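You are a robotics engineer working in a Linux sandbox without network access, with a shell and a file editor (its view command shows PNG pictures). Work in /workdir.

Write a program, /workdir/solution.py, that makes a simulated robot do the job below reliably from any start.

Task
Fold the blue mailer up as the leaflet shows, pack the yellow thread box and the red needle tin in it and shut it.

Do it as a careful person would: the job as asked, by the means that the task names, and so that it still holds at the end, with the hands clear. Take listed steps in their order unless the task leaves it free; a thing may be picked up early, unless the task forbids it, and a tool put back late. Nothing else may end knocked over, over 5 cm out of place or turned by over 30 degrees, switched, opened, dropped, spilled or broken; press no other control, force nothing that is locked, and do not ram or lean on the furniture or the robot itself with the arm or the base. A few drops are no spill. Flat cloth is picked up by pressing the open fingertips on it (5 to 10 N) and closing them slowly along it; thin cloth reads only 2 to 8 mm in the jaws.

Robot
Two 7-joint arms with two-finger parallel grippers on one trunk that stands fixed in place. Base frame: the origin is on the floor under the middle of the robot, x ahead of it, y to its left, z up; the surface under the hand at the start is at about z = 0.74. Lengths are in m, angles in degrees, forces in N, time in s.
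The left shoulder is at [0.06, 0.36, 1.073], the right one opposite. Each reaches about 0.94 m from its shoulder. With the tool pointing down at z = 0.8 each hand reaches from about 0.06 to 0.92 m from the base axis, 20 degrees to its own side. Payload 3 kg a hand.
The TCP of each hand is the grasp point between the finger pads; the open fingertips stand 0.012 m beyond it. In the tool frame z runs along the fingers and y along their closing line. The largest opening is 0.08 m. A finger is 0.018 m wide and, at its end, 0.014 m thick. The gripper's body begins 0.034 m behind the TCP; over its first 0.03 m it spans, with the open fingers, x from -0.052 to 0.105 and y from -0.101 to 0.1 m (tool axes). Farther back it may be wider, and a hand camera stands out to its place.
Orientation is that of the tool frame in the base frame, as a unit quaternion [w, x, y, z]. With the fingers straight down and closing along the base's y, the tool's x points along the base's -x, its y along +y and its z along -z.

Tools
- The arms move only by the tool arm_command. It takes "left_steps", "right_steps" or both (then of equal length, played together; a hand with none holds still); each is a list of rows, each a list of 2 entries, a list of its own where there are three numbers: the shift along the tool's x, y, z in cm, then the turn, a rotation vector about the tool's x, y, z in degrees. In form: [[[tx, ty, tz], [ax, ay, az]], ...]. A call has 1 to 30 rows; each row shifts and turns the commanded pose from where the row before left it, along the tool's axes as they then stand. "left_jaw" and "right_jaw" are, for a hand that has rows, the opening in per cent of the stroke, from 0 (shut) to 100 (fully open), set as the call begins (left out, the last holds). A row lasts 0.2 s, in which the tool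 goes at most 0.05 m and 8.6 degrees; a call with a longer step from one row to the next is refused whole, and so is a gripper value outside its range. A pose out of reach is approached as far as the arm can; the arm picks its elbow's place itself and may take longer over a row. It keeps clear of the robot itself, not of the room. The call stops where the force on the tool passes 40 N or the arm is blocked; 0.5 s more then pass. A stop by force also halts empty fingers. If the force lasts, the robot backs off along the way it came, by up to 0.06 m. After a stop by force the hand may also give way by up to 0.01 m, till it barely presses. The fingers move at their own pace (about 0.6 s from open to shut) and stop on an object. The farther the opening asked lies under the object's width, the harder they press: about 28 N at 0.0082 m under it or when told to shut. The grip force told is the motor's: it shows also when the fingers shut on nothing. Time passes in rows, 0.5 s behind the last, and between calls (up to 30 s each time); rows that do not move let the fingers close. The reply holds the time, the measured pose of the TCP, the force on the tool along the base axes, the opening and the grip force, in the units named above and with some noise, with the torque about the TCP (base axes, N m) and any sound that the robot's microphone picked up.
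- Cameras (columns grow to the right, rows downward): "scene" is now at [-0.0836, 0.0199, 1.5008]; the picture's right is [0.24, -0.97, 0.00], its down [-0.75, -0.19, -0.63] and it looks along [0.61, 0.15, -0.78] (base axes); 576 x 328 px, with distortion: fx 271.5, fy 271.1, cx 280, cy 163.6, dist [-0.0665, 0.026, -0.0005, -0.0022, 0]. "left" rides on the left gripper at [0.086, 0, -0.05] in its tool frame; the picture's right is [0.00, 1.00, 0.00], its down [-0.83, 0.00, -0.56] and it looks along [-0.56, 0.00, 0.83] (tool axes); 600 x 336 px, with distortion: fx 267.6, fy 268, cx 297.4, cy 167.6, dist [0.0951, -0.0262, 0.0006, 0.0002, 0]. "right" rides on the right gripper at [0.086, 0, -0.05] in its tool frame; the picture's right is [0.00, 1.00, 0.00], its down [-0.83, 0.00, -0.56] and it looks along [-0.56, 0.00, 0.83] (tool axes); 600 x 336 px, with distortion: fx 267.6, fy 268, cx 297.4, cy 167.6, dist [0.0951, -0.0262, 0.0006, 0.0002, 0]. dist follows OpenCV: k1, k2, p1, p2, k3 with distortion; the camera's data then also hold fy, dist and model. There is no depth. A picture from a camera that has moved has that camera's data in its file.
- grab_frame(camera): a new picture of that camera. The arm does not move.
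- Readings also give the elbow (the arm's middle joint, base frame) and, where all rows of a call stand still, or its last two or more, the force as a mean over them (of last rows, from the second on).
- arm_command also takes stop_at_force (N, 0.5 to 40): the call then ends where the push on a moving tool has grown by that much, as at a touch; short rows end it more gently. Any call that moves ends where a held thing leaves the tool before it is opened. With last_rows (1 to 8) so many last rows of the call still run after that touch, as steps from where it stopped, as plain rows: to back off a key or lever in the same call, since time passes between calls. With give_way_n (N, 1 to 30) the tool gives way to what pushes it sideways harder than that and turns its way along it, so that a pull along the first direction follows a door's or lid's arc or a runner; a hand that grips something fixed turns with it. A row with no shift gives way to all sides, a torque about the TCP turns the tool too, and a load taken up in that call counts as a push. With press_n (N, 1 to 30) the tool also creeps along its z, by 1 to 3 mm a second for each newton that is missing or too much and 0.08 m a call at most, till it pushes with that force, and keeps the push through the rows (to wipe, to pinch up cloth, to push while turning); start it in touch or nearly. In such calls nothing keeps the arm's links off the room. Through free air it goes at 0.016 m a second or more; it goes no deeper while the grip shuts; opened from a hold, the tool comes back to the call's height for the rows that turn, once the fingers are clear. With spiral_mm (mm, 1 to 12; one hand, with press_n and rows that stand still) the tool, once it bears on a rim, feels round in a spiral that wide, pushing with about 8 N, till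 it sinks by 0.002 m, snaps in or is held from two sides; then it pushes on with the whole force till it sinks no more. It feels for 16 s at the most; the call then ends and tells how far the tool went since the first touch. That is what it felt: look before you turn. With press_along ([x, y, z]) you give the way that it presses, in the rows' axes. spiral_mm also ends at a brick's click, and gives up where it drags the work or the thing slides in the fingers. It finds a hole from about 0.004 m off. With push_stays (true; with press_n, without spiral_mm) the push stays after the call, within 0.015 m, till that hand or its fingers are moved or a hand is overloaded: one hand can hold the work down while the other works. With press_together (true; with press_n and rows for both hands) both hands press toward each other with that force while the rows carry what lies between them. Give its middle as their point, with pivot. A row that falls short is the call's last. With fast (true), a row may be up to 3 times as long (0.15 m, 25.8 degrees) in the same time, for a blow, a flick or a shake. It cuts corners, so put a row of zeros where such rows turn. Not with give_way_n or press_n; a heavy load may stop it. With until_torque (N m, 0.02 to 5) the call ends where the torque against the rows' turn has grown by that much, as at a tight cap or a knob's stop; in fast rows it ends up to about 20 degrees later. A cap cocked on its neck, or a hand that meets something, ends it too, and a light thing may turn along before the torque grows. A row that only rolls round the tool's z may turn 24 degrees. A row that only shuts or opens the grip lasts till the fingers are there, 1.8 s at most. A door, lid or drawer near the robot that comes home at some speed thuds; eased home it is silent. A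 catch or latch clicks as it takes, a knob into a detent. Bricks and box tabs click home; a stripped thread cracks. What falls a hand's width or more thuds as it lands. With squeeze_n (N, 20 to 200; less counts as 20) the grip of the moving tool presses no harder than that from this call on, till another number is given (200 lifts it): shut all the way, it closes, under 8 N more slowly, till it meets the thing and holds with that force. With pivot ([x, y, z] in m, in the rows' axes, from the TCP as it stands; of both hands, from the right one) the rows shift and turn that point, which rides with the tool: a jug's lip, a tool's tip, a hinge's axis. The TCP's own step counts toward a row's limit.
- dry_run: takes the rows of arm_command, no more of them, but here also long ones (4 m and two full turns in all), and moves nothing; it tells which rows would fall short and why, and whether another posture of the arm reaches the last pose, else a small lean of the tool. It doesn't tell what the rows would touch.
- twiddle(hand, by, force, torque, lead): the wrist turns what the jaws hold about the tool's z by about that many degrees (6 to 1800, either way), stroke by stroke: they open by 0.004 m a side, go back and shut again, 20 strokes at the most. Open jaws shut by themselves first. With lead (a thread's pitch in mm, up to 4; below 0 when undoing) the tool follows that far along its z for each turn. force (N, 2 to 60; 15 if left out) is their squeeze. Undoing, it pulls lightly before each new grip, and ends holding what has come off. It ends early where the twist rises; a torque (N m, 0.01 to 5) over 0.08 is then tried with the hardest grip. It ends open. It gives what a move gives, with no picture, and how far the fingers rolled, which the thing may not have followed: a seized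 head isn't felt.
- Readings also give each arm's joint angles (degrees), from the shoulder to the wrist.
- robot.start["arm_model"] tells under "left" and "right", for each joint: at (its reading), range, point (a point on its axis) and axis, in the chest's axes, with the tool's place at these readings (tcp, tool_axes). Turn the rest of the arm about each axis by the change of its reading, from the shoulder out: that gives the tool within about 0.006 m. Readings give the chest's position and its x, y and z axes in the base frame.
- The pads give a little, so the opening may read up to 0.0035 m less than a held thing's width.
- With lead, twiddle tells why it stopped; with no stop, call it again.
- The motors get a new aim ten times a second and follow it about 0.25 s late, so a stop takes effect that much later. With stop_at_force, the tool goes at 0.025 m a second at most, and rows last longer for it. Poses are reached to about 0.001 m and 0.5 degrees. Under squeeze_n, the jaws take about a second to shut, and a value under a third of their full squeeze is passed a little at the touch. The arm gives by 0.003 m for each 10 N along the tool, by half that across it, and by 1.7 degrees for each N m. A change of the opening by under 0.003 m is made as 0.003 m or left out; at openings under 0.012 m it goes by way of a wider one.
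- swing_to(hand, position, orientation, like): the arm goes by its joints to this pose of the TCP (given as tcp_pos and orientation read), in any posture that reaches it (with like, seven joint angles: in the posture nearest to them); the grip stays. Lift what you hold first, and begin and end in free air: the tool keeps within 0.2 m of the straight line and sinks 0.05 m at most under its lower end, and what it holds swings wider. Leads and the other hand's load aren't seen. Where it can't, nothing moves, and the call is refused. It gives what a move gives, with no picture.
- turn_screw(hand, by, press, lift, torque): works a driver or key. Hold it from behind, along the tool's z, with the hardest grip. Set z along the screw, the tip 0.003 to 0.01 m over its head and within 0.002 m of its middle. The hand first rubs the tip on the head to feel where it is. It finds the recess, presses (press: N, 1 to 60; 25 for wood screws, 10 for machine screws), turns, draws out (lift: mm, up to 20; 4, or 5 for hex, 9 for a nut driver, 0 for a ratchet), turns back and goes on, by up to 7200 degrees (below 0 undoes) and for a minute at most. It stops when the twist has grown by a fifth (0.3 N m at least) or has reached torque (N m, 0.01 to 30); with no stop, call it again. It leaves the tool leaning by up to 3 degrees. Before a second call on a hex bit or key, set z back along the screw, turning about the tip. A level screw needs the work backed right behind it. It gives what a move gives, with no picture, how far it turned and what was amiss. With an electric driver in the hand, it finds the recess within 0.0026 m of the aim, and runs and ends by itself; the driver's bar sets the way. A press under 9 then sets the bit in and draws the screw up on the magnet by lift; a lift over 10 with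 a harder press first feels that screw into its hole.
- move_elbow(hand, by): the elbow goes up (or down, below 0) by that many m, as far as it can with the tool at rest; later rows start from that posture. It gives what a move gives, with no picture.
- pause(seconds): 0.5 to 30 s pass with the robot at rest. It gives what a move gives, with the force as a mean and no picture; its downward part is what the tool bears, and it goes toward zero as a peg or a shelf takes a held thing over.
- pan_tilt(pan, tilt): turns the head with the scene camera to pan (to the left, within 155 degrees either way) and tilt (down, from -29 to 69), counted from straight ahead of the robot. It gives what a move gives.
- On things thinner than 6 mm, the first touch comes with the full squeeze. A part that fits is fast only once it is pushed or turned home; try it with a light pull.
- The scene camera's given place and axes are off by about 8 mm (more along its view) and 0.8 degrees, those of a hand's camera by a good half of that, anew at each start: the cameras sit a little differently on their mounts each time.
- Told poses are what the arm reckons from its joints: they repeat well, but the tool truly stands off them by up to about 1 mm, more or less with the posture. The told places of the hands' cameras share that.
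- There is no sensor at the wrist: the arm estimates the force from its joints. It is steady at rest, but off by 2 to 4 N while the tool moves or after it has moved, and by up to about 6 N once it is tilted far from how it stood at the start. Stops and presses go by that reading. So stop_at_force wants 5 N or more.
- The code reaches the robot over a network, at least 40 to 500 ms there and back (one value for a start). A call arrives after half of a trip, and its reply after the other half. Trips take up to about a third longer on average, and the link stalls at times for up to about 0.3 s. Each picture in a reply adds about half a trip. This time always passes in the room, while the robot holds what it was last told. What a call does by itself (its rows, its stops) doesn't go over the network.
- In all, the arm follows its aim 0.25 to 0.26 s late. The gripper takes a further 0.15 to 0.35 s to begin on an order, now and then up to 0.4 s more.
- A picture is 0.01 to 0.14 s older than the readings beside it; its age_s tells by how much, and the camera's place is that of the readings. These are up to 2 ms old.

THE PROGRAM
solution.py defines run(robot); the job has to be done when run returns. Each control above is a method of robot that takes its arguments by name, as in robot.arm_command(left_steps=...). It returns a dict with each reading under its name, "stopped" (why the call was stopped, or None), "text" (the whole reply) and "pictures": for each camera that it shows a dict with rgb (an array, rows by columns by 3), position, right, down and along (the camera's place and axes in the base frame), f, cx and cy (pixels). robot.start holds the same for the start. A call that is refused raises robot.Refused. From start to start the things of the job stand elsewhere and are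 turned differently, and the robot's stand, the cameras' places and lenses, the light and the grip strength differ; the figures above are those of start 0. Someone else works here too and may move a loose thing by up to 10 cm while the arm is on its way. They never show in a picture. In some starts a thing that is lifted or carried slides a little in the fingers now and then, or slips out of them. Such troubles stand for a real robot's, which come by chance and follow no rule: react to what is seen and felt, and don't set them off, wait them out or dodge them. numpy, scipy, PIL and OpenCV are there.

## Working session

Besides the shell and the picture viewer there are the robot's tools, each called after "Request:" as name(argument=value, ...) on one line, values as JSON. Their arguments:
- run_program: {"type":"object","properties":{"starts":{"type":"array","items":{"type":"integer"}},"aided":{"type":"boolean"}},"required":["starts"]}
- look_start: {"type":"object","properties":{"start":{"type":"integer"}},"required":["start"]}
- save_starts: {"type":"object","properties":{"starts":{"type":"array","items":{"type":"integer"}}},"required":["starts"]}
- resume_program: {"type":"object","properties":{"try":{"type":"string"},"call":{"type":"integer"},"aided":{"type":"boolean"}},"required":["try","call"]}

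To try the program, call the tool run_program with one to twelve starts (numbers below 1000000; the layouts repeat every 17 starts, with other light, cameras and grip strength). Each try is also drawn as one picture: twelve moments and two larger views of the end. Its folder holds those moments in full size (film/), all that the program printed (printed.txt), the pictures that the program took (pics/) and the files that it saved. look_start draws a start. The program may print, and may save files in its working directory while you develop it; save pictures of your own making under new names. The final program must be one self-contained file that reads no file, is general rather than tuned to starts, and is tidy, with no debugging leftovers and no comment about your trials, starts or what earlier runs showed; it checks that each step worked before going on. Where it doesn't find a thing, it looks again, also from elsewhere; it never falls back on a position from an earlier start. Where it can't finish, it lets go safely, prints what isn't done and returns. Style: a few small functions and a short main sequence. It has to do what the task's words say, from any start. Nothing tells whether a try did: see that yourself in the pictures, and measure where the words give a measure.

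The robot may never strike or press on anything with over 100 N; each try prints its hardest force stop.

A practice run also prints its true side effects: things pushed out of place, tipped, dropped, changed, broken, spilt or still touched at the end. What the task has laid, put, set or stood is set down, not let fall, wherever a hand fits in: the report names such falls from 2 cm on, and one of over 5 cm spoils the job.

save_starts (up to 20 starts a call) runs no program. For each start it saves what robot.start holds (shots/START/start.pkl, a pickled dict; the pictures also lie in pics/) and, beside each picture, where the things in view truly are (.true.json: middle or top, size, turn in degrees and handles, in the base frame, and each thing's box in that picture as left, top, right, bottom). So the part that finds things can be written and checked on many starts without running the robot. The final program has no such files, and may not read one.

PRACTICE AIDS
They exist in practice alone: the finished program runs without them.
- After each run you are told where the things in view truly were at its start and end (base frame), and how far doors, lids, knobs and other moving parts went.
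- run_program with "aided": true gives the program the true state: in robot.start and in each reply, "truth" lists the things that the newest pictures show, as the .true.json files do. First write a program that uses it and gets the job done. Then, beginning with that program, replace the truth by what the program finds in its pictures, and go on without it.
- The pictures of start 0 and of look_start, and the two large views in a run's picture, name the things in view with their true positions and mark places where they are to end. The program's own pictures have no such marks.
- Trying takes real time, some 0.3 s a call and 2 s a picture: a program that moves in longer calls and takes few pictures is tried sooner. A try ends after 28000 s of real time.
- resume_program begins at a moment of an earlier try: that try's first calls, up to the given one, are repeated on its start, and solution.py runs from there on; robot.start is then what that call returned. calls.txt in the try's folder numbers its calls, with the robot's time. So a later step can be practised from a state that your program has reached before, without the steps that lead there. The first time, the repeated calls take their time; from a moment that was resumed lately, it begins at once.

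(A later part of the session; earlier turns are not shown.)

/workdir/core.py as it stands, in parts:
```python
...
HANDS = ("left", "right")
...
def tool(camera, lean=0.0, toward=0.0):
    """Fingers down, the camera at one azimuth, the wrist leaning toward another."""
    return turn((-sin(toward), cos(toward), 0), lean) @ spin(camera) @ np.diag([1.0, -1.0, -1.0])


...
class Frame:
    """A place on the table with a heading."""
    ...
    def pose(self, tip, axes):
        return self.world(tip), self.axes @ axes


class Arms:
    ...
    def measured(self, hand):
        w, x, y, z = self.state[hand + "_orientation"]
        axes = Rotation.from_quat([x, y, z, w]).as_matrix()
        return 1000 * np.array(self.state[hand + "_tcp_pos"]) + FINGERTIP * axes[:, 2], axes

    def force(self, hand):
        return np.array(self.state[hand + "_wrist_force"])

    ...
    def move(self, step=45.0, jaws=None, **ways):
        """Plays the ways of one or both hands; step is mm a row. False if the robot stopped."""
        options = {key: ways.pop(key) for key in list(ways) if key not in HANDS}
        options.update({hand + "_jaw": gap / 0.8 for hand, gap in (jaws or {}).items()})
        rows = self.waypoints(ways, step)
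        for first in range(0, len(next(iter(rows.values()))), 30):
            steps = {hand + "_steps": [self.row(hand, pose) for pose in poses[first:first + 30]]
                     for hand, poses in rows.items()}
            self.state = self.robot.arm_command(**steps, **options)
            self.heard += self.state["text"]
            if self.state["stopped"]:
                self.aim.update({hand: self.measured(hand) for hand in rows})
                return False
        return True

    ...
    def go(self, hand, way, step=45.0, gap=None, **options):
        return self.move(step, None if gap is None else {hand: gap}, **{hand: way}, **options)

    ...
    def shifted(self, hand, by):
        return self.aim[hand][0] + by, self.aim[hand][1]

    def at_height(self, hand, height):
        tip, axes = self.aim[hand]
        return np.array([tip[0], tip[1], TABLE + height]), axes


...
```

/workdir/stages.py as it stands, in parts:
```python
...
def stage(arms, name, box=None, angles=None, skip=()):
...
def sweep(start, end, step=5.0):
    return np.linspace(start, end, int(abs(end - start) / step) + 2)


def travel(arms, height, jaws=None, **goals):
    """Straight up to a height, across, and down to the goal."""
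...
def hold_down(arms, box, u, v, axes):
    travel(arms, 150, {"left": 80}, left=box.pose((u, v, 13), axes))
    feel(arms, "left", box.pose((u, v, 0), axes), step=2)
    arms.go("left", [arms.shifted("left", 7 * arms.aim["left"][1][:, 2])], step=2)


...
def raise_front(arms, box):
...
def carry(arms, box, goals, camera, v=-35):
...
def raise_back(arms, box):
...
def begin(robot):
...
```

```bash
cd /workdir; cat stages.py
```

```text
THICK = 13.5                       # a fingertip along the closing line; it is 18 wide
HALF = 9.0


def stage(arms, name, box=None, angles=None, skip=()):
    r = arms.robot
    log('==', name)
    if box is not None:
        r.frame = box
    if type(r.r).__name__ == 'Fake':
        r.r.stage = name
        if angles is not None:
            r.r.set_box(box, angles, skip)
        else:
            r.r.box = None


def sweep(start, end, step=5.0):
    return np.linspace(start, end, int(abs(end - start) / step) + 2)


def travel(arms, height, jaws=None, **goals):
    """Straight up to a height, across, and down to the goal."""
    ways = {}
    for hand, (tip, axes) in goals.items():
        top = max(height + TABLE, tip[2])
        ways[hand] = [arms.at_height(hand, max(height, arms.aim[hand][0][2] - TABLE)), (np.r_[tip[:2], top], axes), (tip, axes)]
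    return arms.move(jaws=jaws, **ways)


def feel(arms, hand, pose, force=6, step=1.5):
    """Creeps toward a pose until something is touched; tells whether it was."""
    return not arms.go(hand, [pose], step=step, stop_at_force=force)


def hold_down(arms, box, u, v, axes):
    travel(arms, 150, {"left": 80}, left=box.pose((u, v, 13), axes))
    feel(arms, "left", box.pose((u, v, 0), axes), step=2)
    arms.go("left", [arms.shifted("left", 7 * arms.aim["left"][1][:, 2])], step=2)


class Crease:
    """Poses of the right fingertips' leading corner in the plane across a crease: r outward from it, z up."""

    def __init__(self, box, point, outward, camera, half):
        self.box, self.point, self.outward, self.camera, self.half = box, np.array([*point, 0.0]), outward, camera, half
        self.out = np.array([cos(outward), sin(outward), 0])

    def at(self, r, z, lean=-6.0):
        across = self.out * cos(lean) - np.array([0, 0, sin(lean)])
        return self.box.pose(self.point + r * self.out + (0, 0, z) + self.half * across, tool(self.camera, lean, self.outward))

    def catch_edge(self, arms, reach, gap=0):
        """Sets the finger against the flat card's edge, just off the table; returns its height."""
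        travel(arms, 110, {"right": gap}, right=self.at(reach + 8, 6))
        lift = self.at(0, 0)[0][2]
        z = 0.5
        if feel(arms, "right", self.at(reach + 8, -3)):
            z = arms.measured("right")[0][2] - lift
        z += 0.9
        arms.go("right", [self.at(reach + 8, z)])
        if feel(arms, "right", self.at(reach - 5, z), force=7):
            self.point += self.out * ((arms.measured("right")[0] - self.at(reach, z)[0]) @ self.box.axes @ self.out)
        return z


def on_face(r, angle):
    """A point on the outer face of a panel that stands at this angle."""
    return r * cos(angle) + 1.5 * sin(angle), 1.5 + r * sin(angle) - 1.5 * cos(angle)


def raise_front(arms, box):
    hold_down(arms, box, -50, 55, tool(135, 22, 135))
    crease = Crease(box, (61.5, -50), 0, 180, HALF)
    z = crease.catch_edge(arms, 62)
    way = []
    for a in sweep(0, 134):
        r, h = on_face(np.interp(a, (0, 60, 90), (60.5, 60, 51)), a)
        way.append(crease.at(r, h + z * max(0, 1 - a / 30)))
    arms.go("right", way, step=9)
    arms.robot.pause(seconds=5)
    arms.robot.true()
    arms.go("right", [crease.at(-10, 70), crease.at(30, 75), crease.at(60, 100)], step=15)
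    arms.robot.true()


def carry(arms, box, goals, camera, v=-35):
    axes, tip = tool(camera), (63, v, 32)
    travel(arms, 130, {"right": 60}, right=box.pose((68, v, 32), axes))
    arms.go("right", [box.pose(tip, axes)] * 5, gap=0)
    arms.go("right", [goal.pose(tip, axes) for goal in goals], step=20)
    arms.grip("right", 50)
    arms.go("right", [arms.at_height("right", 130)])


def raise_back(arms, box):
    hold_down(arms, box, 18, 0, tool(0, 20, 0))
    crease = Crease(box, (-61.5, 10), 180, 180, HALF)
    z = crease.catch_edge(arms, 238.5)

    def curl(s):
        angles, lengths = np.cumsum([15 * s, 20 * s, 7.6 * s]), np.array([63.1, 119.4, 56])
        return crease.at(lengths @ cos(angles) - 1.2 - 3 * s, lengths @ sin(angles) - 3 * s + z * max(0, 1 - 3 * s),
                         np.interp(s, (0.3, 1.5), (-6, 30)))
    for part in (sweep(0, .5, .05), sweep(.5, 1, .1), sweep(1, 1.5, .1)):
        arms.go("right", [curl(s) for s in part], step=14); arms.robot.true()
    for p in ((108, 155, 40), (63, 125, 40), (28, 85, 40), (1.5, 53, 40)):
        arms.go("right", [crease.at(*p)], step=12); arms.robot.true()
    way = [crease.at(*on_face(52, a), np.interp(a, (90, 135), (40, 32))) for a in sweep(90, 134)]
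    arms.go("right", way, step=10)
    arms.robot.pause(seconds=5)
    arms.robot.true()
    arms.go("right", way[::-2] + [crease.at(70, 60, 40)], step=15); arms.robot.true()
    arms.go("right", [crease.at(140, 120, 30)]); arms.robot.true()


def hold_front(arms, box, side):
    axes = tool(-side * 90, 22, -side * 90)
    travel(arms, 130, {"left": 50}, left=box.pose((68, -side * 85, 100), axes))
    arms.go("left", [box.pose((68, -side * 72, 75), axes), box.pose((68, -side * 62, 36), axes)], step=15)
    arms.go("left", [box.pose((62.5, -side * 62, 36), axes)] * 5, gap=0)
    arms.go("left", [box.pose((61.5, -side * 62, 33), axes)], step=2)
    return arms.gap("left")


def let_go(arms, box, side):
    arms.grip("left", 40)
    axes = arms.aim["left"][1]
    arms.go("left", [(box.world((63, -side * 75, 80)), axes), (box.world((70, -side * 220, 200)), axes)], step=30)


FORK = 58


def fold_ear(arms, box, side, end, gap, wall):
    """Folds in the ear of the front (1) or back (-1) wall with the hand reaching in from the side."""
    axes = tool(-side * 90, FORK, side * 90)
    hinge = 61.5 + 20 / np.tan(np.radians(wall))

    def at(a):
        r = np.interp(a, (0, 70, 110, 145), (42, 42, 34, 26))
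        inward, w = r * sin(a) - 1.5 * cos(a), 95 + r * cos(a) + 1.5 * sin(a)
        corner = gap / 2 if gap else -THICK
        corner += np.interp(a, (75, 105), (0, THICK if gap else 2 * THICK))
        return box.pose((end * (hinge - inward - corner), side * (w + 3), 18), axes)
    start = at(-18)
    arms.go("right", [(start[0] + box.axes @ (0, side * 30, 10), start[1]), start], gap=gap, step=30)
    arms.go("right", [at(a) for a in sweep(-18, 145, 8)] + [at(145)] * 8, step=9)
    arms.robot.true()
    arms.go("right", [at(110), (at(100)[0] + box.axes @ (0, side * 75, 15), axes)], step=20)
    arms.robot.true()


def fold_ears(arms, box, side, A):
    stage(arms, 'to ears', box, A)
    travel(arms, 150, {"right": 60}, right=box.pose((-50, side * 200, 40), tool(-side * 90, FORK, side * 90)))
    stage(arms, 'be', box, A, [('back ear', side)])
    fold_ear(arms, box, side, -1, 60, A['back'])
    A['back ear', side] = 85
    stage(arms, 'fe', box, A, [('front ear', side)])
    fold_ear(arms, box, side, 1, 0, 90)
    A['front ear', side] = 85


def roll_side(arms, box, side, A):
    gap = 50
    stage(arms, 'side', box, A, [(n, side) for n in ('outer', 'top', 'inner')])
    crease = Crease(box, (0, side * 98.2), side * 90, 0, gap / 2 + THICK)
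    z = crease.catch_edge(arms, 130.8, gap)

    def at(outer, rest, r, z0=0):
        angles, lengths = np.cumsum([outer, rest / 2, rest / 2]), np.array([63.1, 6.7, r])
        w, h = lengths @ cos(angles) + 1.5 * sin(angles[2]), 1.5 + lengths @ sin(angles) - 1.5 * cos(angles[2])
        return crease.at(w - np.interp(angles[2], (170, 190), (0, THICK)), h + z0, np.interp(angles[2], (0, 90), (-6, 0)))
    way = [at(s, 1.15 * s, np.interp(s, (0, 25, 60, 80), (59.7, 58, 52, 52)), z * max(0, 1 - s / 15)) for s in sweep(0, 78, 3)]
    for part in (way[:7], way[6:14], way[13:21], way[20:]):
        arms.go("right", part, step=9); arms.robot.true()
    A['outer', side] = 90
    stage(arms, 'roll', box, A, [(n, side) for n in ('top', 'inner')])
    axes = tool(0)
    for w, h in ((75, 62), (76, 50), (78, 38)):
        arms.go("right", [box.pose((0, side * w, h), axes)], step=6); arms.robot.true()
    arms.go("right", [box.pose((0, side * 86, 26), axes)], step=4, gap=34); arms.robot.true()
    arms.go("right", [box.pose((0, side * 94, 23), axes)], step=3, gap=18); arms.robot.true()
    arms.grip("right", 0); arms.robot.true()
    arms.grip("right", 40); arms.robot.true()
    arms.go("right", [arms.at_height("right", 110)]); arms.robot.true('right', 'scene')


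def begin(robot):
    robot = Spy(robot)
    arms = Arms(robot)
    fake = type(robot.r).__name__ == 'Fake'

    def look(guess=None):
        if fake:
            m = robot.r.T['blue mailer']
            return guess or Frame(m['centre'][0] * 1000, m['centre'][1] * 1000, m['yaw'] - 90)
        return robot.true(tag='look') or guess
    box = look()
    L = 1000 * np.array(robot.r.L[0] if fake else robot.things.get('mailer leaflet', {'centre': [.328, .241, 0]})['centre'])
    return robot, arms, look, box, L


def run(robot):
    robot, arms, look, box, L = begin(robot)
    stage(arms, 'front', box)
    raise_front(arms, box)
    arms.go('left', [arms.at_height('left', 60), ((620, L[1] - 50, 1050), tool(120))], step=40)
    box = look(box)
    A = {'front': 78}
    stage(arms, 'carry', box)
    goal = Frame(L[0] + 215, L[1] - 370, 145)
    away = Frame(L[0] + 260, L[1] - 440, box.yaw)
    carry(arms, box, [away] + [Frame(away.x, away.y, a) for a in sweep(box.yaw, goal.yaw, 7)] + [goal], 90)
    box = look(goal)
    stage(arms, 'back', box, A, ('base', 'back', 'lid', 'tuck'))
    arms.go('right', [box.pose((-250, 50, 130), tool(180))])
    raise_back(arms, box)
    arms.go('left', [arms.shifted('left', box.axes @ (8, 0, 25)), box.pose((50, 0, 110), tool(0, 20, 0)), box.pose((70, -100, 130), tool(-60, 20, -60))], step=30)
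    box = look(box)
    A.update(back=78, lid=0, tuck=4, front=90)
    stage(arms, 'hold', box, A)
    arms.go('right', [box.pose((-150, 250, 150), tool(180))])
    hold_front(arms, box, 1)
    box = look(box)
    fold_ears(arms, box, 1, A)
    box = look(box)
    roll_side(arms, box, 1, A)
```

View /workdir/start0/pics/000_scene.png

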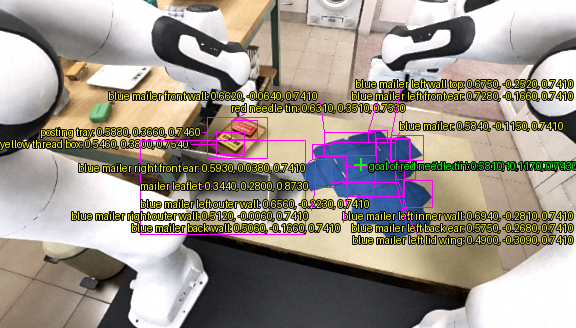

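```bash
cd /workdir; cat check.py fake.py trace.py; cat model.py; cat dev.py sheet.py; ls runs pics
```

```text
import sys,runpy,os,fake
from multiprocessing import Pool
def one(n):
    f=fake.Fake(n); runpy.run_path('solution.py')['run'](f); return n,f.res,f.t
if __name__=='__main__':
    S=[int(a) for a in sys.argv[1:] if a.isdigit()] or [0,4,5,7,10,12,13]
    with Pool(2) as p: R=p.map(one,S)
    fake.summary({n:r for n,r,t in R},'all' in sys.argv); print('time',R[0][2])
"""Runs a program on the kinematic stand-in and reports clearances per stage."""
import numpy as np, sys, cv2
from scipy.spatial.transform import Rotation as Rot
from scipy.spatial import cKDTree
import model as M, dev, core
_pts={}
def panel_pts(name):
    if name not in _pts:
        poly=np.array(core.PANELS[name][3],np.float32); lo,hi=poly.min(0),poly.max(0)
        G=[(u,v) for u in np.linspace(lo[0],hi[0],int((hi[0]-lo[0])/5)+2) for v in np.linspace(lo[1],hi[1],int((hi[1]-lo[1])/5)+2) if cv2.pointPolygonTest(poly,(float(u),float(v)),True)>-.5]
        _pts[name]=np.c_[G,np.full(len(G),1.5)]
    return _pts[name]
def box_cloud(frame,angles,skip=()):
    pl=core.placed_panels(angles)
    return np.vstack([frame.world(panel_pts(n)@pl[n][0].T+pl[n][1]) for n in core.PANELS if n not in skip])/1000
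LEAF={1:([.37,.18],90),9:([.34,.18],90)}
class Fake:
    class Refused(Exception): pass
    def __init__(s,n):
        s.start=dev.start(n); s.T=dev.truth(n); s.j={h:np.array(s.start[h+'_joint angles']) for h in core.HANDS}
        s.cmd={h:(M.frames(h,s.j[h])[-1][:3,3],M.frames(h,s.j[h])[-1][:3,:3]) for h in core.HANDS}
        s.g={h:.08 for h in core.HANDS}; L=s.T.get('mailer leaflet'); s.L=(L['centre'],L['yaw']) if L else LEAF[n]
        s.leaf=cKDTree(M.leaflet_pts(*s.L)); s.res={}; s.stage='start'; s.t=0; s.box=None; s.sph={h:M.spheres(h,s.j[h],.08) for h in core.HANDS}
    def note(s,k,v):
        d=s.res.setdefault(s.stage,{}); d[k]=min(d.get(k,1e9),v)
    def set_box(s,frame,angles,skip=()): s.box=cKDTree(box_cloud(frame,angles,skip))
    def arm_command(s,**k):
        hs=[h for h in core.HANDS if h+'_steps' in k]; N=len(k[hs[0]+'_steps']); assert N<=30
        for h in hs:
            if h+'_jaw' in k: s.g[h]=k[h+'_jaw']*.0008; assert 0<=k[h+'_jaw']<=100
        for i in range(N):
            for h in hs:
                t,a=k[h+'_steps'][i]; assert np.linalg.norm(t)<=5 and np.linalg.norm(a)<=8.6,(t,a)
                p,R=s.cmd[h]; s.cmd[h]=(p+R@np.array(t)/100,R@Rot.from_rotvec(np.radians(a)).as_matrix())
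                s.j[h],e=M.ik(h,s.j[h],*s.cmd[h]); S=s.sph[h]=M.spheres(h,s.j[h],s.g[h]); H=h[0].upper()
                s.note(H+'err',-e*1000); s.note(H+'lim',np.minimum(s.j[h]-M.LO,M.HI-s.j[h]).min()); s.note(H+'j4',s.j[h][3])
                big=np.vstack([S['arm'],S['body']])
                s.note(H+'leaf',1000*M.cloud_gap(s.leaf,np.vstack([big,S['fing']]))); s.note(H+'tab',1000*((big[:,2]-big[:,3]).min()-.74))
                if s.box: s.note(H+'box',1000*M.cloud_gap(s.box,big))
            s.note('hands',1000*M.gap(*[np.vstack([s.sph[h]['arm'],s.sph[h]['body'],s.sph[h]['fing'][::6]]) for h in core.HANDS]))
        s.t+=N*.2+.8; return s.reply()
    def reply(s):
        r={'stopped':None,'text':'','time_s':s.t}
        for h in core.HANDS:
            p,R=s.cmd[h]; q=Rot.from_matrix(R).as_quat()
            r.update({h+'_tcp_pos':list(p),h+'_orientation':[q[3],*q[:3]],h+'_wrist_force':[0,0,0],h+'_finger_gap':s.g[h],h+'_joint angles':list(s.j[h])})
        return r
    def pause(s,**k): return s.reply()
    def pan_tilt(s,**k): return s.reply()
    def grab_frame(s,**k): return {}
LIMS={'err':-1,'lim':10,'j4':42,'leaf':35,'tab':12,'box':10,'hands':25}
def summary(results,all=False):
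    stages=list(dict.fromkeys(st for r in results.values() for st in r))
    for st in stages:
        o=[]
        for k in dict.fromkeys(k for r in results.values() for k in r.get(st,{})):
            v,n=min((r[st][k],n) for n,r in results.items() if k in r.get(st,{}))
            if all or v<LIMS[k if k=='hands' else k[1:]]: o.append(f'{k}={v:.0f}(s{n})')
        print(f'{st:14s}',*o)
import sys,runpy,fake,numpy as np
f=fake.Fake(int(sys.argv[1])); orig=f.arm_command
def ac(**k):
    r=orig(**k)
    if f.stage in sys.argv[2:]:
        for h in ('left','right'):
            if h+'_steps' in k: print(f.stage,h[0],np.round(f.cmd[h][0]*1000),np.round(f.j[h]),len(k[h+'_steps']))
    return r
f.arm_command=ac
runpy.run_path('solution.py')['run'](f)
"""Offline kinematic stand-in for the robot: IK, joint limits, clearances (dev only)."""
import numpy as np, pickle
from scipy.spatial.transform import Rotation as Rot
from scipy.spatial import cKDTree
def dh(a,d,al,th):
    ca,sa,ct,st=np.cos(al),np.sin(al),np.cos(th),np.sin(th)
    return np.array([[ct,-st,0,a],[st*ca,ct*ca,-sa,-d*sa],[st*sa,ct*sa,ca,d*ca],[0,0,0,1]])
P=np.pi/2
DH=[(0,.333,0),(0,0,-P),(0,.316,P),(.0825,0,P),(-.0825,.384,-P),(0,0,P),(.088,0,P)]
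LO=np.array([-164,-99,-164,6,-164,-33,-209.]);HI=np.array([164,99,164,174,164,179,119.])
def sgn(h): s=1 if h=='right' else -1; return np.array([s,1,s,-1,s,-1,s])
def frames(h,j):
    q=np.radians(np.array(j)*sgn(h)+[0,0,0,0,0,180,0])
    T=np.eye(4);T[:3,3]=[.06,.36 if h=='left' else -.36,.74];out=[]
    for (a,d,al),t in zip(DH,q): T=T@dh(a,d,al,t); out.append(T)
    out.append(T@dh(0,.207,0,np.pi)); return out
def ik(h,j,p,R,it=30):
    j=np.array(j,float)
    for _ in range(it):
        F=frames(h,j);T=F[-1]
        e=np.r_[p-T[:3,3],0.3*Rot.from_matrix(R@T[:3,:3].T).as_rotvec()]
        if np.linalg.norm(e)<2e-4: break
        J=np.array([np.r_[np.cross(f[:3,2],T[:3,3]-f[:3,3]),0.3*f[:3,2]]*s for f,s in zip(F[:7],sgn(h))]).T
        for k in range(2):
            dq=np.degrees(J.T@np.linalg.solve(J@J.T+1e-4*np.eye(6),e))
            bad=((j+dq>HI)|(j+dq<[-164,-99,-164,27,-164,-33,-209]))
            if not bad.any(): break
            J[:,bad]=0
        dq*=min(1,10/max(1e-9,abs(dq).max()))
        j=np.clip(j+dq,LO,HI)
    return j,np.linalg.norm(e)
def line(a,b,r,n): return [(*(np.array(a)+(np.array(b)-a)*t),r) for t in np.linspace(0,1,n)]
LINKS={1:line([0,0,-.06],[0,0,.06],.065,3)+line([0,0,0],[0,-.2,0],.06,5),
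 2:line([0,0,-.2],[0,0,-.06],.06,4)+line([.0825,0,0],[.0825,.06,0],.055,2),
 3:line([0,0,0],[0,0,.06],.055,2)+line([-.0825,.06,0],[-.0825,.12,0],.06,2),
 4:line([0,0,-.26],[0,0.02,-.2],.057,3)+line([0,.06,-.19],[0,.09,-.06],.035,6)+line([0,.05,0],[0,.08,0],.05,2),
 5:line([0,0,0],[0,0,.01],.05,1)+line([.088,-.01,0],[.088,.04,0],.047,3)+[(.044,0,0,.045)],
 6:line([0,0,.045],[0,0,.07],.044,2)}
def box(lo,hi,r):
    ax=[np.linspace(a+r,b-r,max(1,int(np.ceil((b-a-2*r)/(1.2*r)))+1)) for a,b in zip(lo,hi)]
    G=np.stack(np.meshgrid(*ax),-1).reshape(-1,3); return np.c_[G,np.full(len(G),r)]
BODY=np.vstack([box([-21,-101,-112],[21,101,-34],8),box([-52,-17,-83],[-20,17,-48],5),box([-20,-90,-150],[20,90,-110],15),
   [(93,0,-66,20)],line([25,0,-92],[80,0,-70],8,6)])/1000
def fingers(g):
    o=[]
    for s in (1,-1):
        for lo,hi in (([-9,0,-6],[9,14,12]),([-9,6,-16],[9,20,-6]),([-10,12,-34],[10,26,-16])):
            b=box(lo,hi,3); b[:,1]=s*(b[:,1]+g*500); o.append(b)
    return np.vstack(o)/1000
def spheres(h,j,g):
    F=frames(h,j);parts={}
    tf=lambda T,S:np.c_[np.array(S)[:,:3]@T[:3,:3].T+T[:3,3],np.array(S)[:,3]]
    parts['arm']=np.vstack([tf(F[k],S) for k,S in LINKS.items()]);parts['body']=tf(F[7],BODY);parts['fing']=tf(F[7],fingers(g))
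    return parts
def gap(A,B):
    d=np.linalg.norm(A[:,None,:3]-B[None,:,:3],axis=2)-A[:,3:]-B[:,3]; return d.min()
def leaflet_pts(c,yaw):
    t,y=np.meshgrid(np.linspace(0,1,30),np.linspace(-.21,.21,43))
    Q=np.stack([.096-.129*t,y,.265*t],-1).reshape(-1,3)
    return Q@Rot.from_euler('z',yaw-90,degrees=True).as_matrix().T+[c[0],c[1],.74]
def cloud_gap(tree,S): return (tree.query(S[:,:3])[0]-S[:,3]).min()
if __name__=='__main__':
    d=pickle.load(open('shots/0/start.pkl','rb'))
    for h in ('left','right'):
        T=frames(h,d[h+'_joint angles'])[-1]; print(T.round(3),d[h+'_tcp_pos'])
    print(frames('left',[10.9, 16.6, 13.0, 112.2, 69.3, 50.5, -114.1])[-1].round(3))
import numpy as np, cv2, pickle, json
from scipy.spatial.transform import Rotation as Rot
def rot(ax,deg): return Rot.from_euler(ax,deg,degrees=True).as_matrix()
def project(pic,P):
    P=np.asarray(P,float)-pic['position']
    z=P@pic['along']; x=P@pic['right']/z; y=P@pic['down']/z
    k1,k2,p1,p2,k3=pic['dist']; r=x*x+y*y; g=1+k1*r+k2*r*r+k3*r**3
    return np.stack([pic['f']*(x*g+2*p1*x*y+p2*(r+2*x*x))+pic['cx'],pic['fy']*(y*g+p1*(r+2*y*y)+2*p2*x*y)+pic['cy']],-1)
def loadpic(base):
    p=json.load(open(base+'.json')); p={k:(np.array(v) if isinstance(v,list) else v) for k,v in p.items()}
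    p['rgb']=cv2.imread(base+'.png')[...,::-1].copy(); return p
def ortho(pic,O,U,V,ur,vr,res):
    u,v=np.meshgrid(np.arange(*ur,res),np.arange(*vr,res))
    P=O+u[...,None]*U+v[...,None]*V
    q=project(pic,P).astype(np.float32)
    return cv2.remap(pic['rgb'][...,::-1].copy(),q[...,0],q[...,1],cv2.INTER_CUBIC)
def grid(im,ur,vr,res,step=0.01):
    im=im.copy()
    for a in np.arange(np.ceil(ur[0]/step)*step,ur[1],step):
        for b in np.arange(np.ceil(vr[0]/step)*step,vr[1],step):
            x,y=int(round((a-ur[0])/res)),int(round((b-vr[0])/res))
            big=abs(round(a/step))%5==0 and abs(round(b/step))%5==0
            cv2.circle(im,(x,y),2 if big else 1,(0,0,255) if big else (0,255,255),-1)
            if big: cv2.putText(im,f'{a*1000:.0f},{b*1000:.0f}',(x+3,y-3),0,0.4,(255,255,255))
    return im
import glob
def truth(s):
    seen={}
    for f in sorted(glob.glob(f'shots/{s}/pics/*.true.json')):
        for t in json.load(open(f))['things']: seen[t['name']]=t
    return seen
def start(s): return pickle.load(open(f'shots/{s}/start.pkl','rb'))
def ray(pic,px):
    K=np.array([[pic['f'],0,pic['cx']],[0,pic['fy'],pic['cy']],[0,0,1]])
    n=cv2.undistortPoints(np.array(px,float).reshape(-1,1,2),K,np.array(pic['dist'],float)).reshape(-1,2)
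    return n[:,:1]*pic['right']+n[:,1:]*pic['down']+pic['along']
def onz(pic,px,z):
    d=ray(pic,px); return pic['position']+d*((z-pic['position'][2])/d[:,2:])
import sys,glob,cv2,numpy as np,os
def last(): return sorted(glob.glob('/workdir/runs/*'))[-1]
if __name__=='__main__':
    d=sorted(glob.glob(f'/workdir/runs/{sys.argv[1]}*'))[0] if sys.argv[1]!='-' else last()
    cols=int(sys.argv[2]); sc=float(sys.argv[3]); fs=[]
    for pat in sys.argv[4:]: fs+=sorted(glob.glob(f'{d}/{pat}'))
    ims=[]
    for f in fs:
        im=cv2.resize(cv2.imread(f),(int(600*sc),int(336*sc)),interpolation=cv2.INTER_CUBIC if sc>1 else cv2.INTER_AREA)
        cv2.putText(im,os.path.basename(f)[:-4],(4,16),0,0.55,(0,0,255),2); ims.append(im)
    while len(ims)%cols: ims.append(np.zeros_like(ims[0]))
    cv2.imwrite('/workdir/pics/a.png',np.vstack([np.hstack(ims[i:i+cols]) for i in range(0,len(ims),cols)]))
pics:
a.png
blank.png
leaf.png
leaf2.png
o.png
scenes0.png
scenes1.png

runs:
002_start0
003_start0
004_start0
005_start8
006_start8
007_start8
008_start8
009_start8
010_start8
011_start8
012_start8
013_start8
014_start8
015_start8
016_start8
017_start8
```

```bash
cd /workdir; cat > exp.py <<'EOF'


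def run(robot):
    robot, arms, look, box, L = begin(robot)
    stage(arms, 'front', box)
    raise_front(arms, box)
    arms.go('left', [arms.at_height('left', 60), ((620, L[1] - 50, 1050), tool(120))], step=40)
    box = look(box)
    A = {'front': 78}
    stage(arms, 'carry', box)
    goal = Frame(L[0] + 215, L[1] - 370, 110)
    away = Frame(L[0] + 260, L[1] - 440, box.yaw)
    carry(arms, box, [away] + [Frame(away.x, away.y, a) for a in sweep(box.yaw, goal.yaw, 7)] + [goal], 90)
    box = look(goal)
    stage(arms, 'back', box, A, ('base', 'back', 'lid', 'tuck'))
    arms.go('right', [box.pose((-250, 50, 130), tool(180))])
    raise_back(arms, box)
EOF
cat core.py devlog.py stages.py exp.py > solution.py; OMP_NUM_THREADS=1 python3 check.py 8 4 13 12
```

```text
front          Lleaf=11(s13) Ltab=10(s8) hands=-31(s13)
carry         
back           Lleaf=5(s13) Lbox=9(s8)
time 82.8
```

Request:
run_program(starts=[8], aided=true)

```text
start 8: the program ran to its end; ended at 96 s after 50 calls; force stops 0; side effects: none; picture: runs/018_start8/film.png
truly, at the start (base frame, m): blue mailer middle [0.589, -0.159, 0.741], turned 85.0 degrees; yellow thread box middle [0.545, 0.286, 0.754], turned 113.0 degrees; blue mailer inside top [0.585, -0.159, 0.743], turned 85.0 degrees; red needle tin middle [0.626, 0.325, 0.753], turned 120.0 degrees; mailer leaflet middle [0.328, 0.241, 0.873], turned 93.0 degrees; blue mailer front wall middle [0.681, -0.166, 0.741], turned to 0.0 degrees (shut 90.0, open 0.0); blue mailer back wall middle [0.496, -0.152, 0.741], turned to -0.0 degrees (shut 90.0, open 0.0); blue mailer left outer wall middle [0.578, -0.289, 0.741], turned to 0.0 degrees (shut 90.0, open 0.0); blue mailer left front ear middle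 [0.67, -0.288, 0.741], turned to -0.0 degrees (shut 90.0, open 0.0); blue mailer right outer wall middle [0.599, -0.029, 0.741], turned to 0.0 degrees (shut 90.0, open 0.0); blue mailer left wall top middle [0.576, -0.323, 0.741], turned to 0.0 degrees (shut 90.0, open 0.0); blue mailer left back ear middle [0.488, -0.274, 0.741], turned to 0.0 degrees (shut 90.0, open 0.0); posting tray middle [0.586, 0.305, 0.746], turned 116.0 degrees; blue mailer right front ear middle [0.69, -0.044, 0.741], turned to -0.0 degrees (shut 90.0, open 0.0); blue mailer right back ear middle [0.507, -0.03, 0.741], turned to 0.0 degrees (shut 90.0, open 0.0); blue mailer right wall top middle [0.602, 0.005, 0.741], turned to 0.0 degrees (shut 90.0, open 0.0)
truly, at the end (base frame, m): blue mailer middle [0.589, -0.162, 0.742], turned 84.0 degrees; yellow thread box middle [0.545, 0.286, 0.754], turned 113.0 degrees; blue mailer inside top [0.585, -0.162, 0.743], turned 84.0 degrees; red needle tin middle [0.626, 0.325, 0.753], turned 120.0 degrees; blue mailer lid middle [0.406, -0.142, 0.742], turned to 0.0 degrees (shut 90.0, open 0.0); blue mailer tuck flap middle [0.319, -0.133, 0.742], turned to -0.0 degrees (shut 90.0, open 0.0); blue mailer right lid wing middle [0.417, -0.032, 0.742], turned to 0.0 degrees (shut 90.0, open 0.0); blue mailer front wall middle [0.682, -0.172, 0.742], turned to 0.0 degrees (shut 90.0, open 0.0); blue mailer left lid wing middle [0.393, -0.252, 0.742], turned to 0.0 degrees (shut 90.0, open 0.0); blue mailer back wall middle [0.497, -0.152, 0.742], turned to -0.0 degrees (shut 90.0, open 0.0); blue mailer right outer wall middle [0.603, -0.033, 0.742], turned to 0.0 degrees (shut 90.0, open 0.0); blue mailer right front ear middle [0.694, -0.05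, 0.742], turned to 0.0 degrees (shut 90.0, open 0.0); blue mailer left outer wall middle [0.576, -0.291, 0.742], turned to 0.0 degrees (shut 90.0, open 0.0); blue mailer right back ear middle [0.511, -0.031, 0.742], turned to 0.0 degrees (shut 90.0, open 0.0); blue mailer right wall top middle [0.607, 0.002, 0.742], turned to -0.0 degrees (shut 90.0, open 0.0); blue mailer left front ear middle [0.668, -0.293, 0.742], turned to 0.0 degrees (shut 90.0, open 0.0)
truly, parts that move: blue mailer front wall turns from 90 (shut) to 0 (open) degrees: 0 at the start, 0 to 0 on the way, 0 at the end; blue mailer back wall turns from 90 (shut) to 0 (open) degrees: -0 at the start, -0 to -0 on the way, -0 at the end; blue mailer left outer wall turns from 90 (shut) to 0 (open) degrees: 0 at the start, 0 to 0 on the way, 0 at the end; blue mailer left front ear turns from 90 (shut) to 0 (open) degrees: -0 at the start, -0 to -0 on the way, 0 at the end; blue mailer right outer wall turns from 90 (shut) to 0 (open) degrees: 0 at the start, 0 to 0 on the way, 0 at the end; blue mailer left wall top turns from 90 (shut) to 0 (open) degrees: 0 at the start, 0 to 0 on the way, -0 at the end; blue mailer left back ear turns from 90 (shut) to 0 (open) degrees: 0 at the start, 0 to 0 on the way, 0 at the end; blue mailer right front ear turns from 90 (shut) to 0 (open) degrees: -0 at the start, -0 to -0 on the way, 0 at the end
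```

```bash
cd /workdir; cat $(ls -d runs/* | tail -1)/log.txt
```

```text
  1 TRUE look [ 589. -159.    1.] dyaw -5 tilt 0 
== front
  2    3s L -50.0,55.3,12.4 f1,-1,1 g80.0 
  3    5s L -49.6,55.5,6.4 f1,-1,2 g80.0 STOP row 5 (left hand): changed by as much as was asked
  4    6s L -47.2,53.1,6.2 f-1,2,12 g80.0 
  5   10s L -47.2,53.1,6.2 f-2,2,13 g80.0 R 140.2,-49.1,7.6 f-0,0,-0 g0.0 
  6   12s R 140.7,-49.3,1.6 f-1,0,2 g0.0 STOP row 6 (right hand): changed by as much as was asked
  7   13s R 140.7,-50.4,2.7 f0,1,-1 g0.0 
  8   15s R 127.5,-50.5,2.9 f1,-1,-0 g0.0 
  9   21s R 36.5,-50.4,40.5 f1,0,0 g0.0 
 11 TRUE  [-4.8 -2.4  1. ] dyaw -1 tilt 0 
 12   30s R 130.2,-50.3,101.1 f0,0,-0 g0.0 
 13 TRUE  [-4.8 -2.4  1. ] dyaw -1 tilt 0 
 14   33s L 1.7,353.1,314.6 f-1,-1,0 g80.0 
 15 TRUE look [-4.8 -2.4  2. ] dyaw -1 tilt 0 
== carry
 16   37s R 67.8,-35.6,32.2 f2,1,-0 g59.8 
 17   39s R 62.9,-35.4,32.4 f3,1,-1 g0.0 
 18   45s R -39.3,98.4,32.1 f0,0,-0 g0.0 
 19   47s R -39.5,98.6,32.1 f0,0,0 g49.9 
 20   48s R -40.3,98.8,129.2 f-0,1,-2 g49.9 
 21 TRUE look [0. 0. 2.] dyaw 0 tilt 0 
== back
 22   51s R -249.9,49.4,128.6 f-1,-0,-1 g49.9 
 23   56s L 16.7,13.7,162.6 f-1,-1,0 g80.0 
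 24   58s L 16.6,14.0,150.4 f-2,-1,0 g80.0 
 25   59s L 14.7,13.6,143.5 f-1,-0,1 g80.0 
 26   62s R -316.2,10.0,5.5 f1,1,1 g0.0 
 27   64s R -316.4,9.9,1.6 f1,1,1 g0.0 STOP row 6 (right hand): changed by as much as was asked
 28   65s R -317.3,10.0,2.4 f-0,1,0 g0.0 
 29   68s R -304.3,9.7,2.7 f-0,0,1 g0.0 
 30   71s R -297.2,9.1,63.1 f0,2,0 g0.0 
 31 TRUE  [ 5.1 -0.5  2. ] dyaw 0 tilt 0 
 32   73s R -266.6,8.4,117.4 f0,-0,-2 g0.0 
 33 TRUE  [ 5.1 -0.5  2. ] dyaw 0 tilt 0 
 34   75s R -219.7,8.7,160.6 f1,-0,-1 g0.0 
 35 TRUE  [ 5.1 -0.5  2. ] dyaw 0 tilt 0 
 36   78s R -177.1,9.0,148.9 f1,1,-0 g0.0 
 37 TRUE  [ 5.1 -0.5  2. ] dyaw 0 tilt 0 
 38   79s R -131.7,9.5,119.5 f0,-0,2 g0.0 
 39 TRUE  [ 5.1 -0.5  2. ] dyaw 0 tilt 0 
 40   81s R -97.4,9.0,78.8 f1,-0,1 g0.0 
 41 TRUE  [ 5.1 -0.5  2. ] dyaw 0 tilt 0 
 42   83s R -70.5,9.3,46.8 f0,-0,0 g0.0 
 43 TRUE  [ 5.1 -0.5  2. ] dyaw 0 tilt 0 
 44   86s R -34.4,9.3,35.2 f1,1,-1 g0.0 
 46 TRUE  [ 5.1 -0.5  2. ] dyaw 0 tilt 0 
 47   94s R -139.0,8.8,54.0 f2,0,0 g0.0 
 48 TRUE  [ 5.1 -0.5  2. ] dyaw 0 tilt 0 
 49   96s R -210.4,9.6,115.3 f1,2,0 g0.0 
 50 TRUE  [ 5.1 -0.5  2. ] dyaw 0 tilt 0 
```

```bash
cd /workdir; head -22 runs/010_start8/log.txt; echo; head -30 runs/017_start8/log.txt; grep -n "def raise_front" -A32 stages_old.py; grep -n "class Crease" -A22 stages_old.py; sed -n 1,12p runs/018_start8/calls.txt | cut -c1-400
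```

```text
== slide
  1    2s L -9.3,460.5,319.8 f-1,0,1 g80.0 
  2    5s R 0.0,0.9,19.9 f-0,0,-1 g80.0 
  3    6s R 0.1,0.5,3.8 f1,1,-1 g80.0 STOP stopped in row 4 (right hand): the force on the tool passed its limit at 40 N (the readings are from after the stop); the commanded pose is now the measured one
  4    8s R 16.5,4.6,3.7 f1,1,-1 g80.0 STOP stopped in row 5 (right hand): the force on the tool passed its limit at 40 N (the readings are from after the stop); the commanded pose is now the measured one
  5    9s R 31.4,8.0,19.3 f1,1,-1 g80.0 
  6 TRUE look [3.9 1.3 2. ] dyaw 0 tilt 0 
== front
  7   14s R 146.5,-44.5,20.2 f1,0,1 g0.0 
  8   17s L -23.3,54.6,21.8 f-1,-1,0 g80.0 
  9   19s L -22.7,54.4,6.2 f-5,3,17 g80.0 
 10   21s L -23.0,54.2,6.2 f-6,3,17 g80.0 R 137.4,-46.3,0.9 f9,-0,-1 g0.0 
 11   27s L -23.1,53.9,6.2 f-6,2,16 g80.0 R 54.6,-44.6,47.1 f5,2,5 g0.0 
 12   30s L -22.9,53.9,6.2 f-5,2,16 g80.0 R 99.8,-45.3,100.1 f1,0,-1 g0.0 
 13 TRUE look [ 0.1 -1.   1. ] dyaw 0 tilt 0 F=57
== back
 14   33s L 1.4,204.5,20.4 f-1,2,1 g80.0 
 15   35s L 1.8,205.4,5.5 f-5,3,19 g79.6 
 16   38s L 1.9,205.4,5.5 f-5,2,21 g79.6 R -322.8,30.0,18.5 f1,0,0 g0.0 
 17   40s L 1.9,205.4,5.5 f-5,3,19 g79.6 R -314.4,29.5,0.6 f-8,-3,10 g0.0 
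 18   43s L 3.0,205.2,5.7 f-2,3,19 g79.6 R -309.0,29.0,38.4 f-5,0,-1 g0.0 
 19 TRUE  [2.  0.2 2. ] dyaw 0 tilt 0 F=57 B=5 Lid=6

  1 TRUE begin [ 589. -159.    1.] dyaw -5 tilt 0 
  2    3s L -9.1,461.1,319.8 f-1,-1,1 g80.0 
  3    7s R -200.4,-199.9,19.1 f-1,2,0 g0.0 
lean 0 0 1
  4    8s R -199.6,-199.9,6.0 f2,2,1 g0.0 
  5   10s R -200.2,-200.2,0.7 f1,1,-1 g0.0 STOP row 9 (right hand): passed its limit at 40 N 
lean 0 0 2
  6   11s R -199.9,-200.3,5.7 f1,2,-1 g0.0 
  7   13s R -200.3,-200.5,0.5 f0,1,-1 g0.0 STOP row 5 (right hand): passed its limit at 40 N 
lean 3 0 1
  8   13s R -199.2,-200.2,6.1 f1,-1,-1 g0.0 
  9   16s R -199.6,-199.4,0.9 f-0,-0,1 g0.0 STOP row 8 (right hand): changed by as much as was asked
lean 3 0 2
 10   16s R -200.3,-200.4,6.0 f0,-0,-1 g0.0 
 11   18s R -200.7,-200.0,1.0 f-0,1,-1 g0.0 STOP row 5 (right hand): changed by as much as was asked
lean 6 0 1
 12   19s R -199.6,-200.8,5.6 f-1,1,-2 g0.0 
 13   21s R -199.5,-200.6,1.5 f-0,2,-2 g0.0 STOP row 7 (right hand): changed by as much as was asked
lean 6 0 2
 14   22s R -200.5,-199.6,5.5 f0,1,-1 g0.0 
 15   23s R -200.4,-199.5,1.4 f-0,1,-0 g0.0 STOP row 4 (right hand): changed by as much as was asked
lean 12 0 1
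 16   24s R -199.7,-200.6,5.8 f2,2,-1 g0.0 
 17   26s R -199.2,-200.6,2.3 f0,2,1 g0.0 STOP row 6 (right hand): changed by as much as was asked
lean 12 0 2
 18   27s R -200.2,-199.7,6.1 f1,3,-1 g0.0 
 19   29s R -200.2,-199.7,2.4 f0,2,3 g0.0 STOP row 4 (right hand): changed by as much as was asked
lean 6 90 1
 20   30s R -200.5,-199.9,6.3 f1,1,0 g0.0 
 21   32s R -200.4,-199.8,1.9 f0,1,-0 g0.0 STOP row 7 (right hand): changed by as much as was asked
47:def raise_front(arms, box):
48-    axes, v = tool(270), -45
49-    travel(arms, 120, {"right": 0}, right=box.pose((146, v, 20), axes))
50-    press(arms, "left", box, -25, 55, tool(135, 22, 135), height=200)
51-    arms.go("right", [box.pose((146, v, 0), axes), box.pose((135, v, 0), axes)], step=5)
52-    way = []
53-    for a in sweep(0, OVER):
54-        r = np.interp(a, (0, 65, 90), (60, 60, 50))
55-        way.append(box.pose((61.5 + r * cos(a) + THICK + 1.5 * sin(a), v, r * sin(a) - np.interp(a, (0, 65, 90), (0, 2, 0))), axes))
56-    arms.go("right", way, step=7)
57-    arms.go("right", way[-2:-9:-1] + [box.pose((100, v, 60), axes), box.pose((100, v, 100), axes)], step=15)
58-
59-
60-def raise_back(arms, box):
61-    axes, v = tool(270), 30
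62-    press(arms, "left", box, 0, 205, tool(90, 18, 90), height=110)
63-    travel(arms, 120, {"right": 0}, right=box.pose((-322, v, 20), axes))
64-    arms.go("right", [box.pose((-322, v, 0), axes), box.pose((-312, v, 0), axes)], step=5)
65-    way = []
66-    for a in sweep(0, OVER + 15, 2.5):
67-        r = np.interp(a, (0, 10, 25, 70, 90), (237, 235.5, 233, 232, 222))
68-        way.append(box.pose((-61.5 - r * cos(a) - THICK - 1.5 * sin(a), v, r * sin(a)), axes))
69-    arms.go("right", way[:5], step=8); arms.robot.true()
70-    arms.go("right", way[5:14], step=14); arms.robot.true()
71-    arms.go("right", way[14:36], step=14); arms.robot.true()
72-    arms.go("right", way[36:], step=14); arms.robot.true()
73-    arms.go("right", way[-3:-24:-3] + [box.pose((-120, v, 230), axes)], step=35)
74-
75-
76-def turn_round(arms, box, away, goal):
77-    """Takes the mailer by its upright tuck flap and slides it round, its front toward the robot."""
78-    axes, tip = tool(270), (-61.5, 0, 215)
79-    travel(arms, 270, {"right": 80}, right=box.pose(tip, axes))
1 0.1 s grab_frame
2 3.4 s arm_command
3 5.1 s arm_command
4 6.5 s arm_command
5 9.8 s arm_command
6 11.8 s arm_command
7 12.6 s arm_command
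8 15.1 s arm_command
9 21.3 s arm_command
10 26.9 s pause
11 27.1 s grab_frame
12 29.6 s arm_command
```

```bash
cd /workdir; grep -n "^def press" -A10 stages_old.py
python3 - <<'EOF'
import re
s=open('stages.py').read()
a=s.index('def hold_down'); b=s.index('class Crease')
s=s[:a]+'''def hold_down(arms, box, u, v, axes):
    travel(arms, 150, {"left": 80}, left=box.pose((u, v, 13), axes))
    arms.go("left", [arms.aim["left"]] * 7, press_n=18, push_stays=True, press_along=(axes.T @ (0, 0, -1)).tolist())


def lift_off(arms, hand, by):
    arms.sync(hand)
    arms.go(hand, [arms.shifted(hand, by)])
    arms.sync(hand)


'''+s[b:]
open('stages.py','w').write(s)
s=open('core.py').read()
s=s.replace('''    def force(self, hand):''','''    def sync(self, *hands):
        self.aim.update({hand: self.measured(hand) for hand in hands})

    def force(self, hand):''').replace("self.aim.update({hand: self.measured(hand) for hand in rows})","self.sync(*HANDS)")
open('core.py','w').write(s)
s=open('exp.py').read()
s=s.replace("arms.go('left', [arms.at_height('left', 60), ((620","lift_off(arms, 'left', (0, 0, 45))\n    arms.go('left', [((620")
open('exp.py','w').write(s)
EOF
cat core.py devlog.py stages.py exp.py > solution.py; OMP_NUM_THREADS=1 python3 check.py 8
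```

```text
34:def press(arms, hand, box, u, v, axes, depth=9.0, height=120):
35-    travel(arms, height, {hand: 80}, **{hand: box.pose((u, v, 20), axes)})
36-    arms.go(hand, [box.pose((u, v, 6 - depth), axes)], step=7)
37-
38-
39-def slide_blank(arms, box, goal):
40-    axes = tool(200)
41-    travel(arms, 200, {"right": 80}, right=box.pose((0, 0, 20), axes))
42-    arms.go("right", [box.pose((0, 0, 0), axes)], step=6)
43-    arms.go("right", [goal.pose((0, 0, 0), axes)], step=6)
44-    arms.go("right", [goal.pose((0, 0, 20), axes)], step=10)
front          hands=23(s8)
carry         
back           hands=21(s8)
time 80.39999999999999
```

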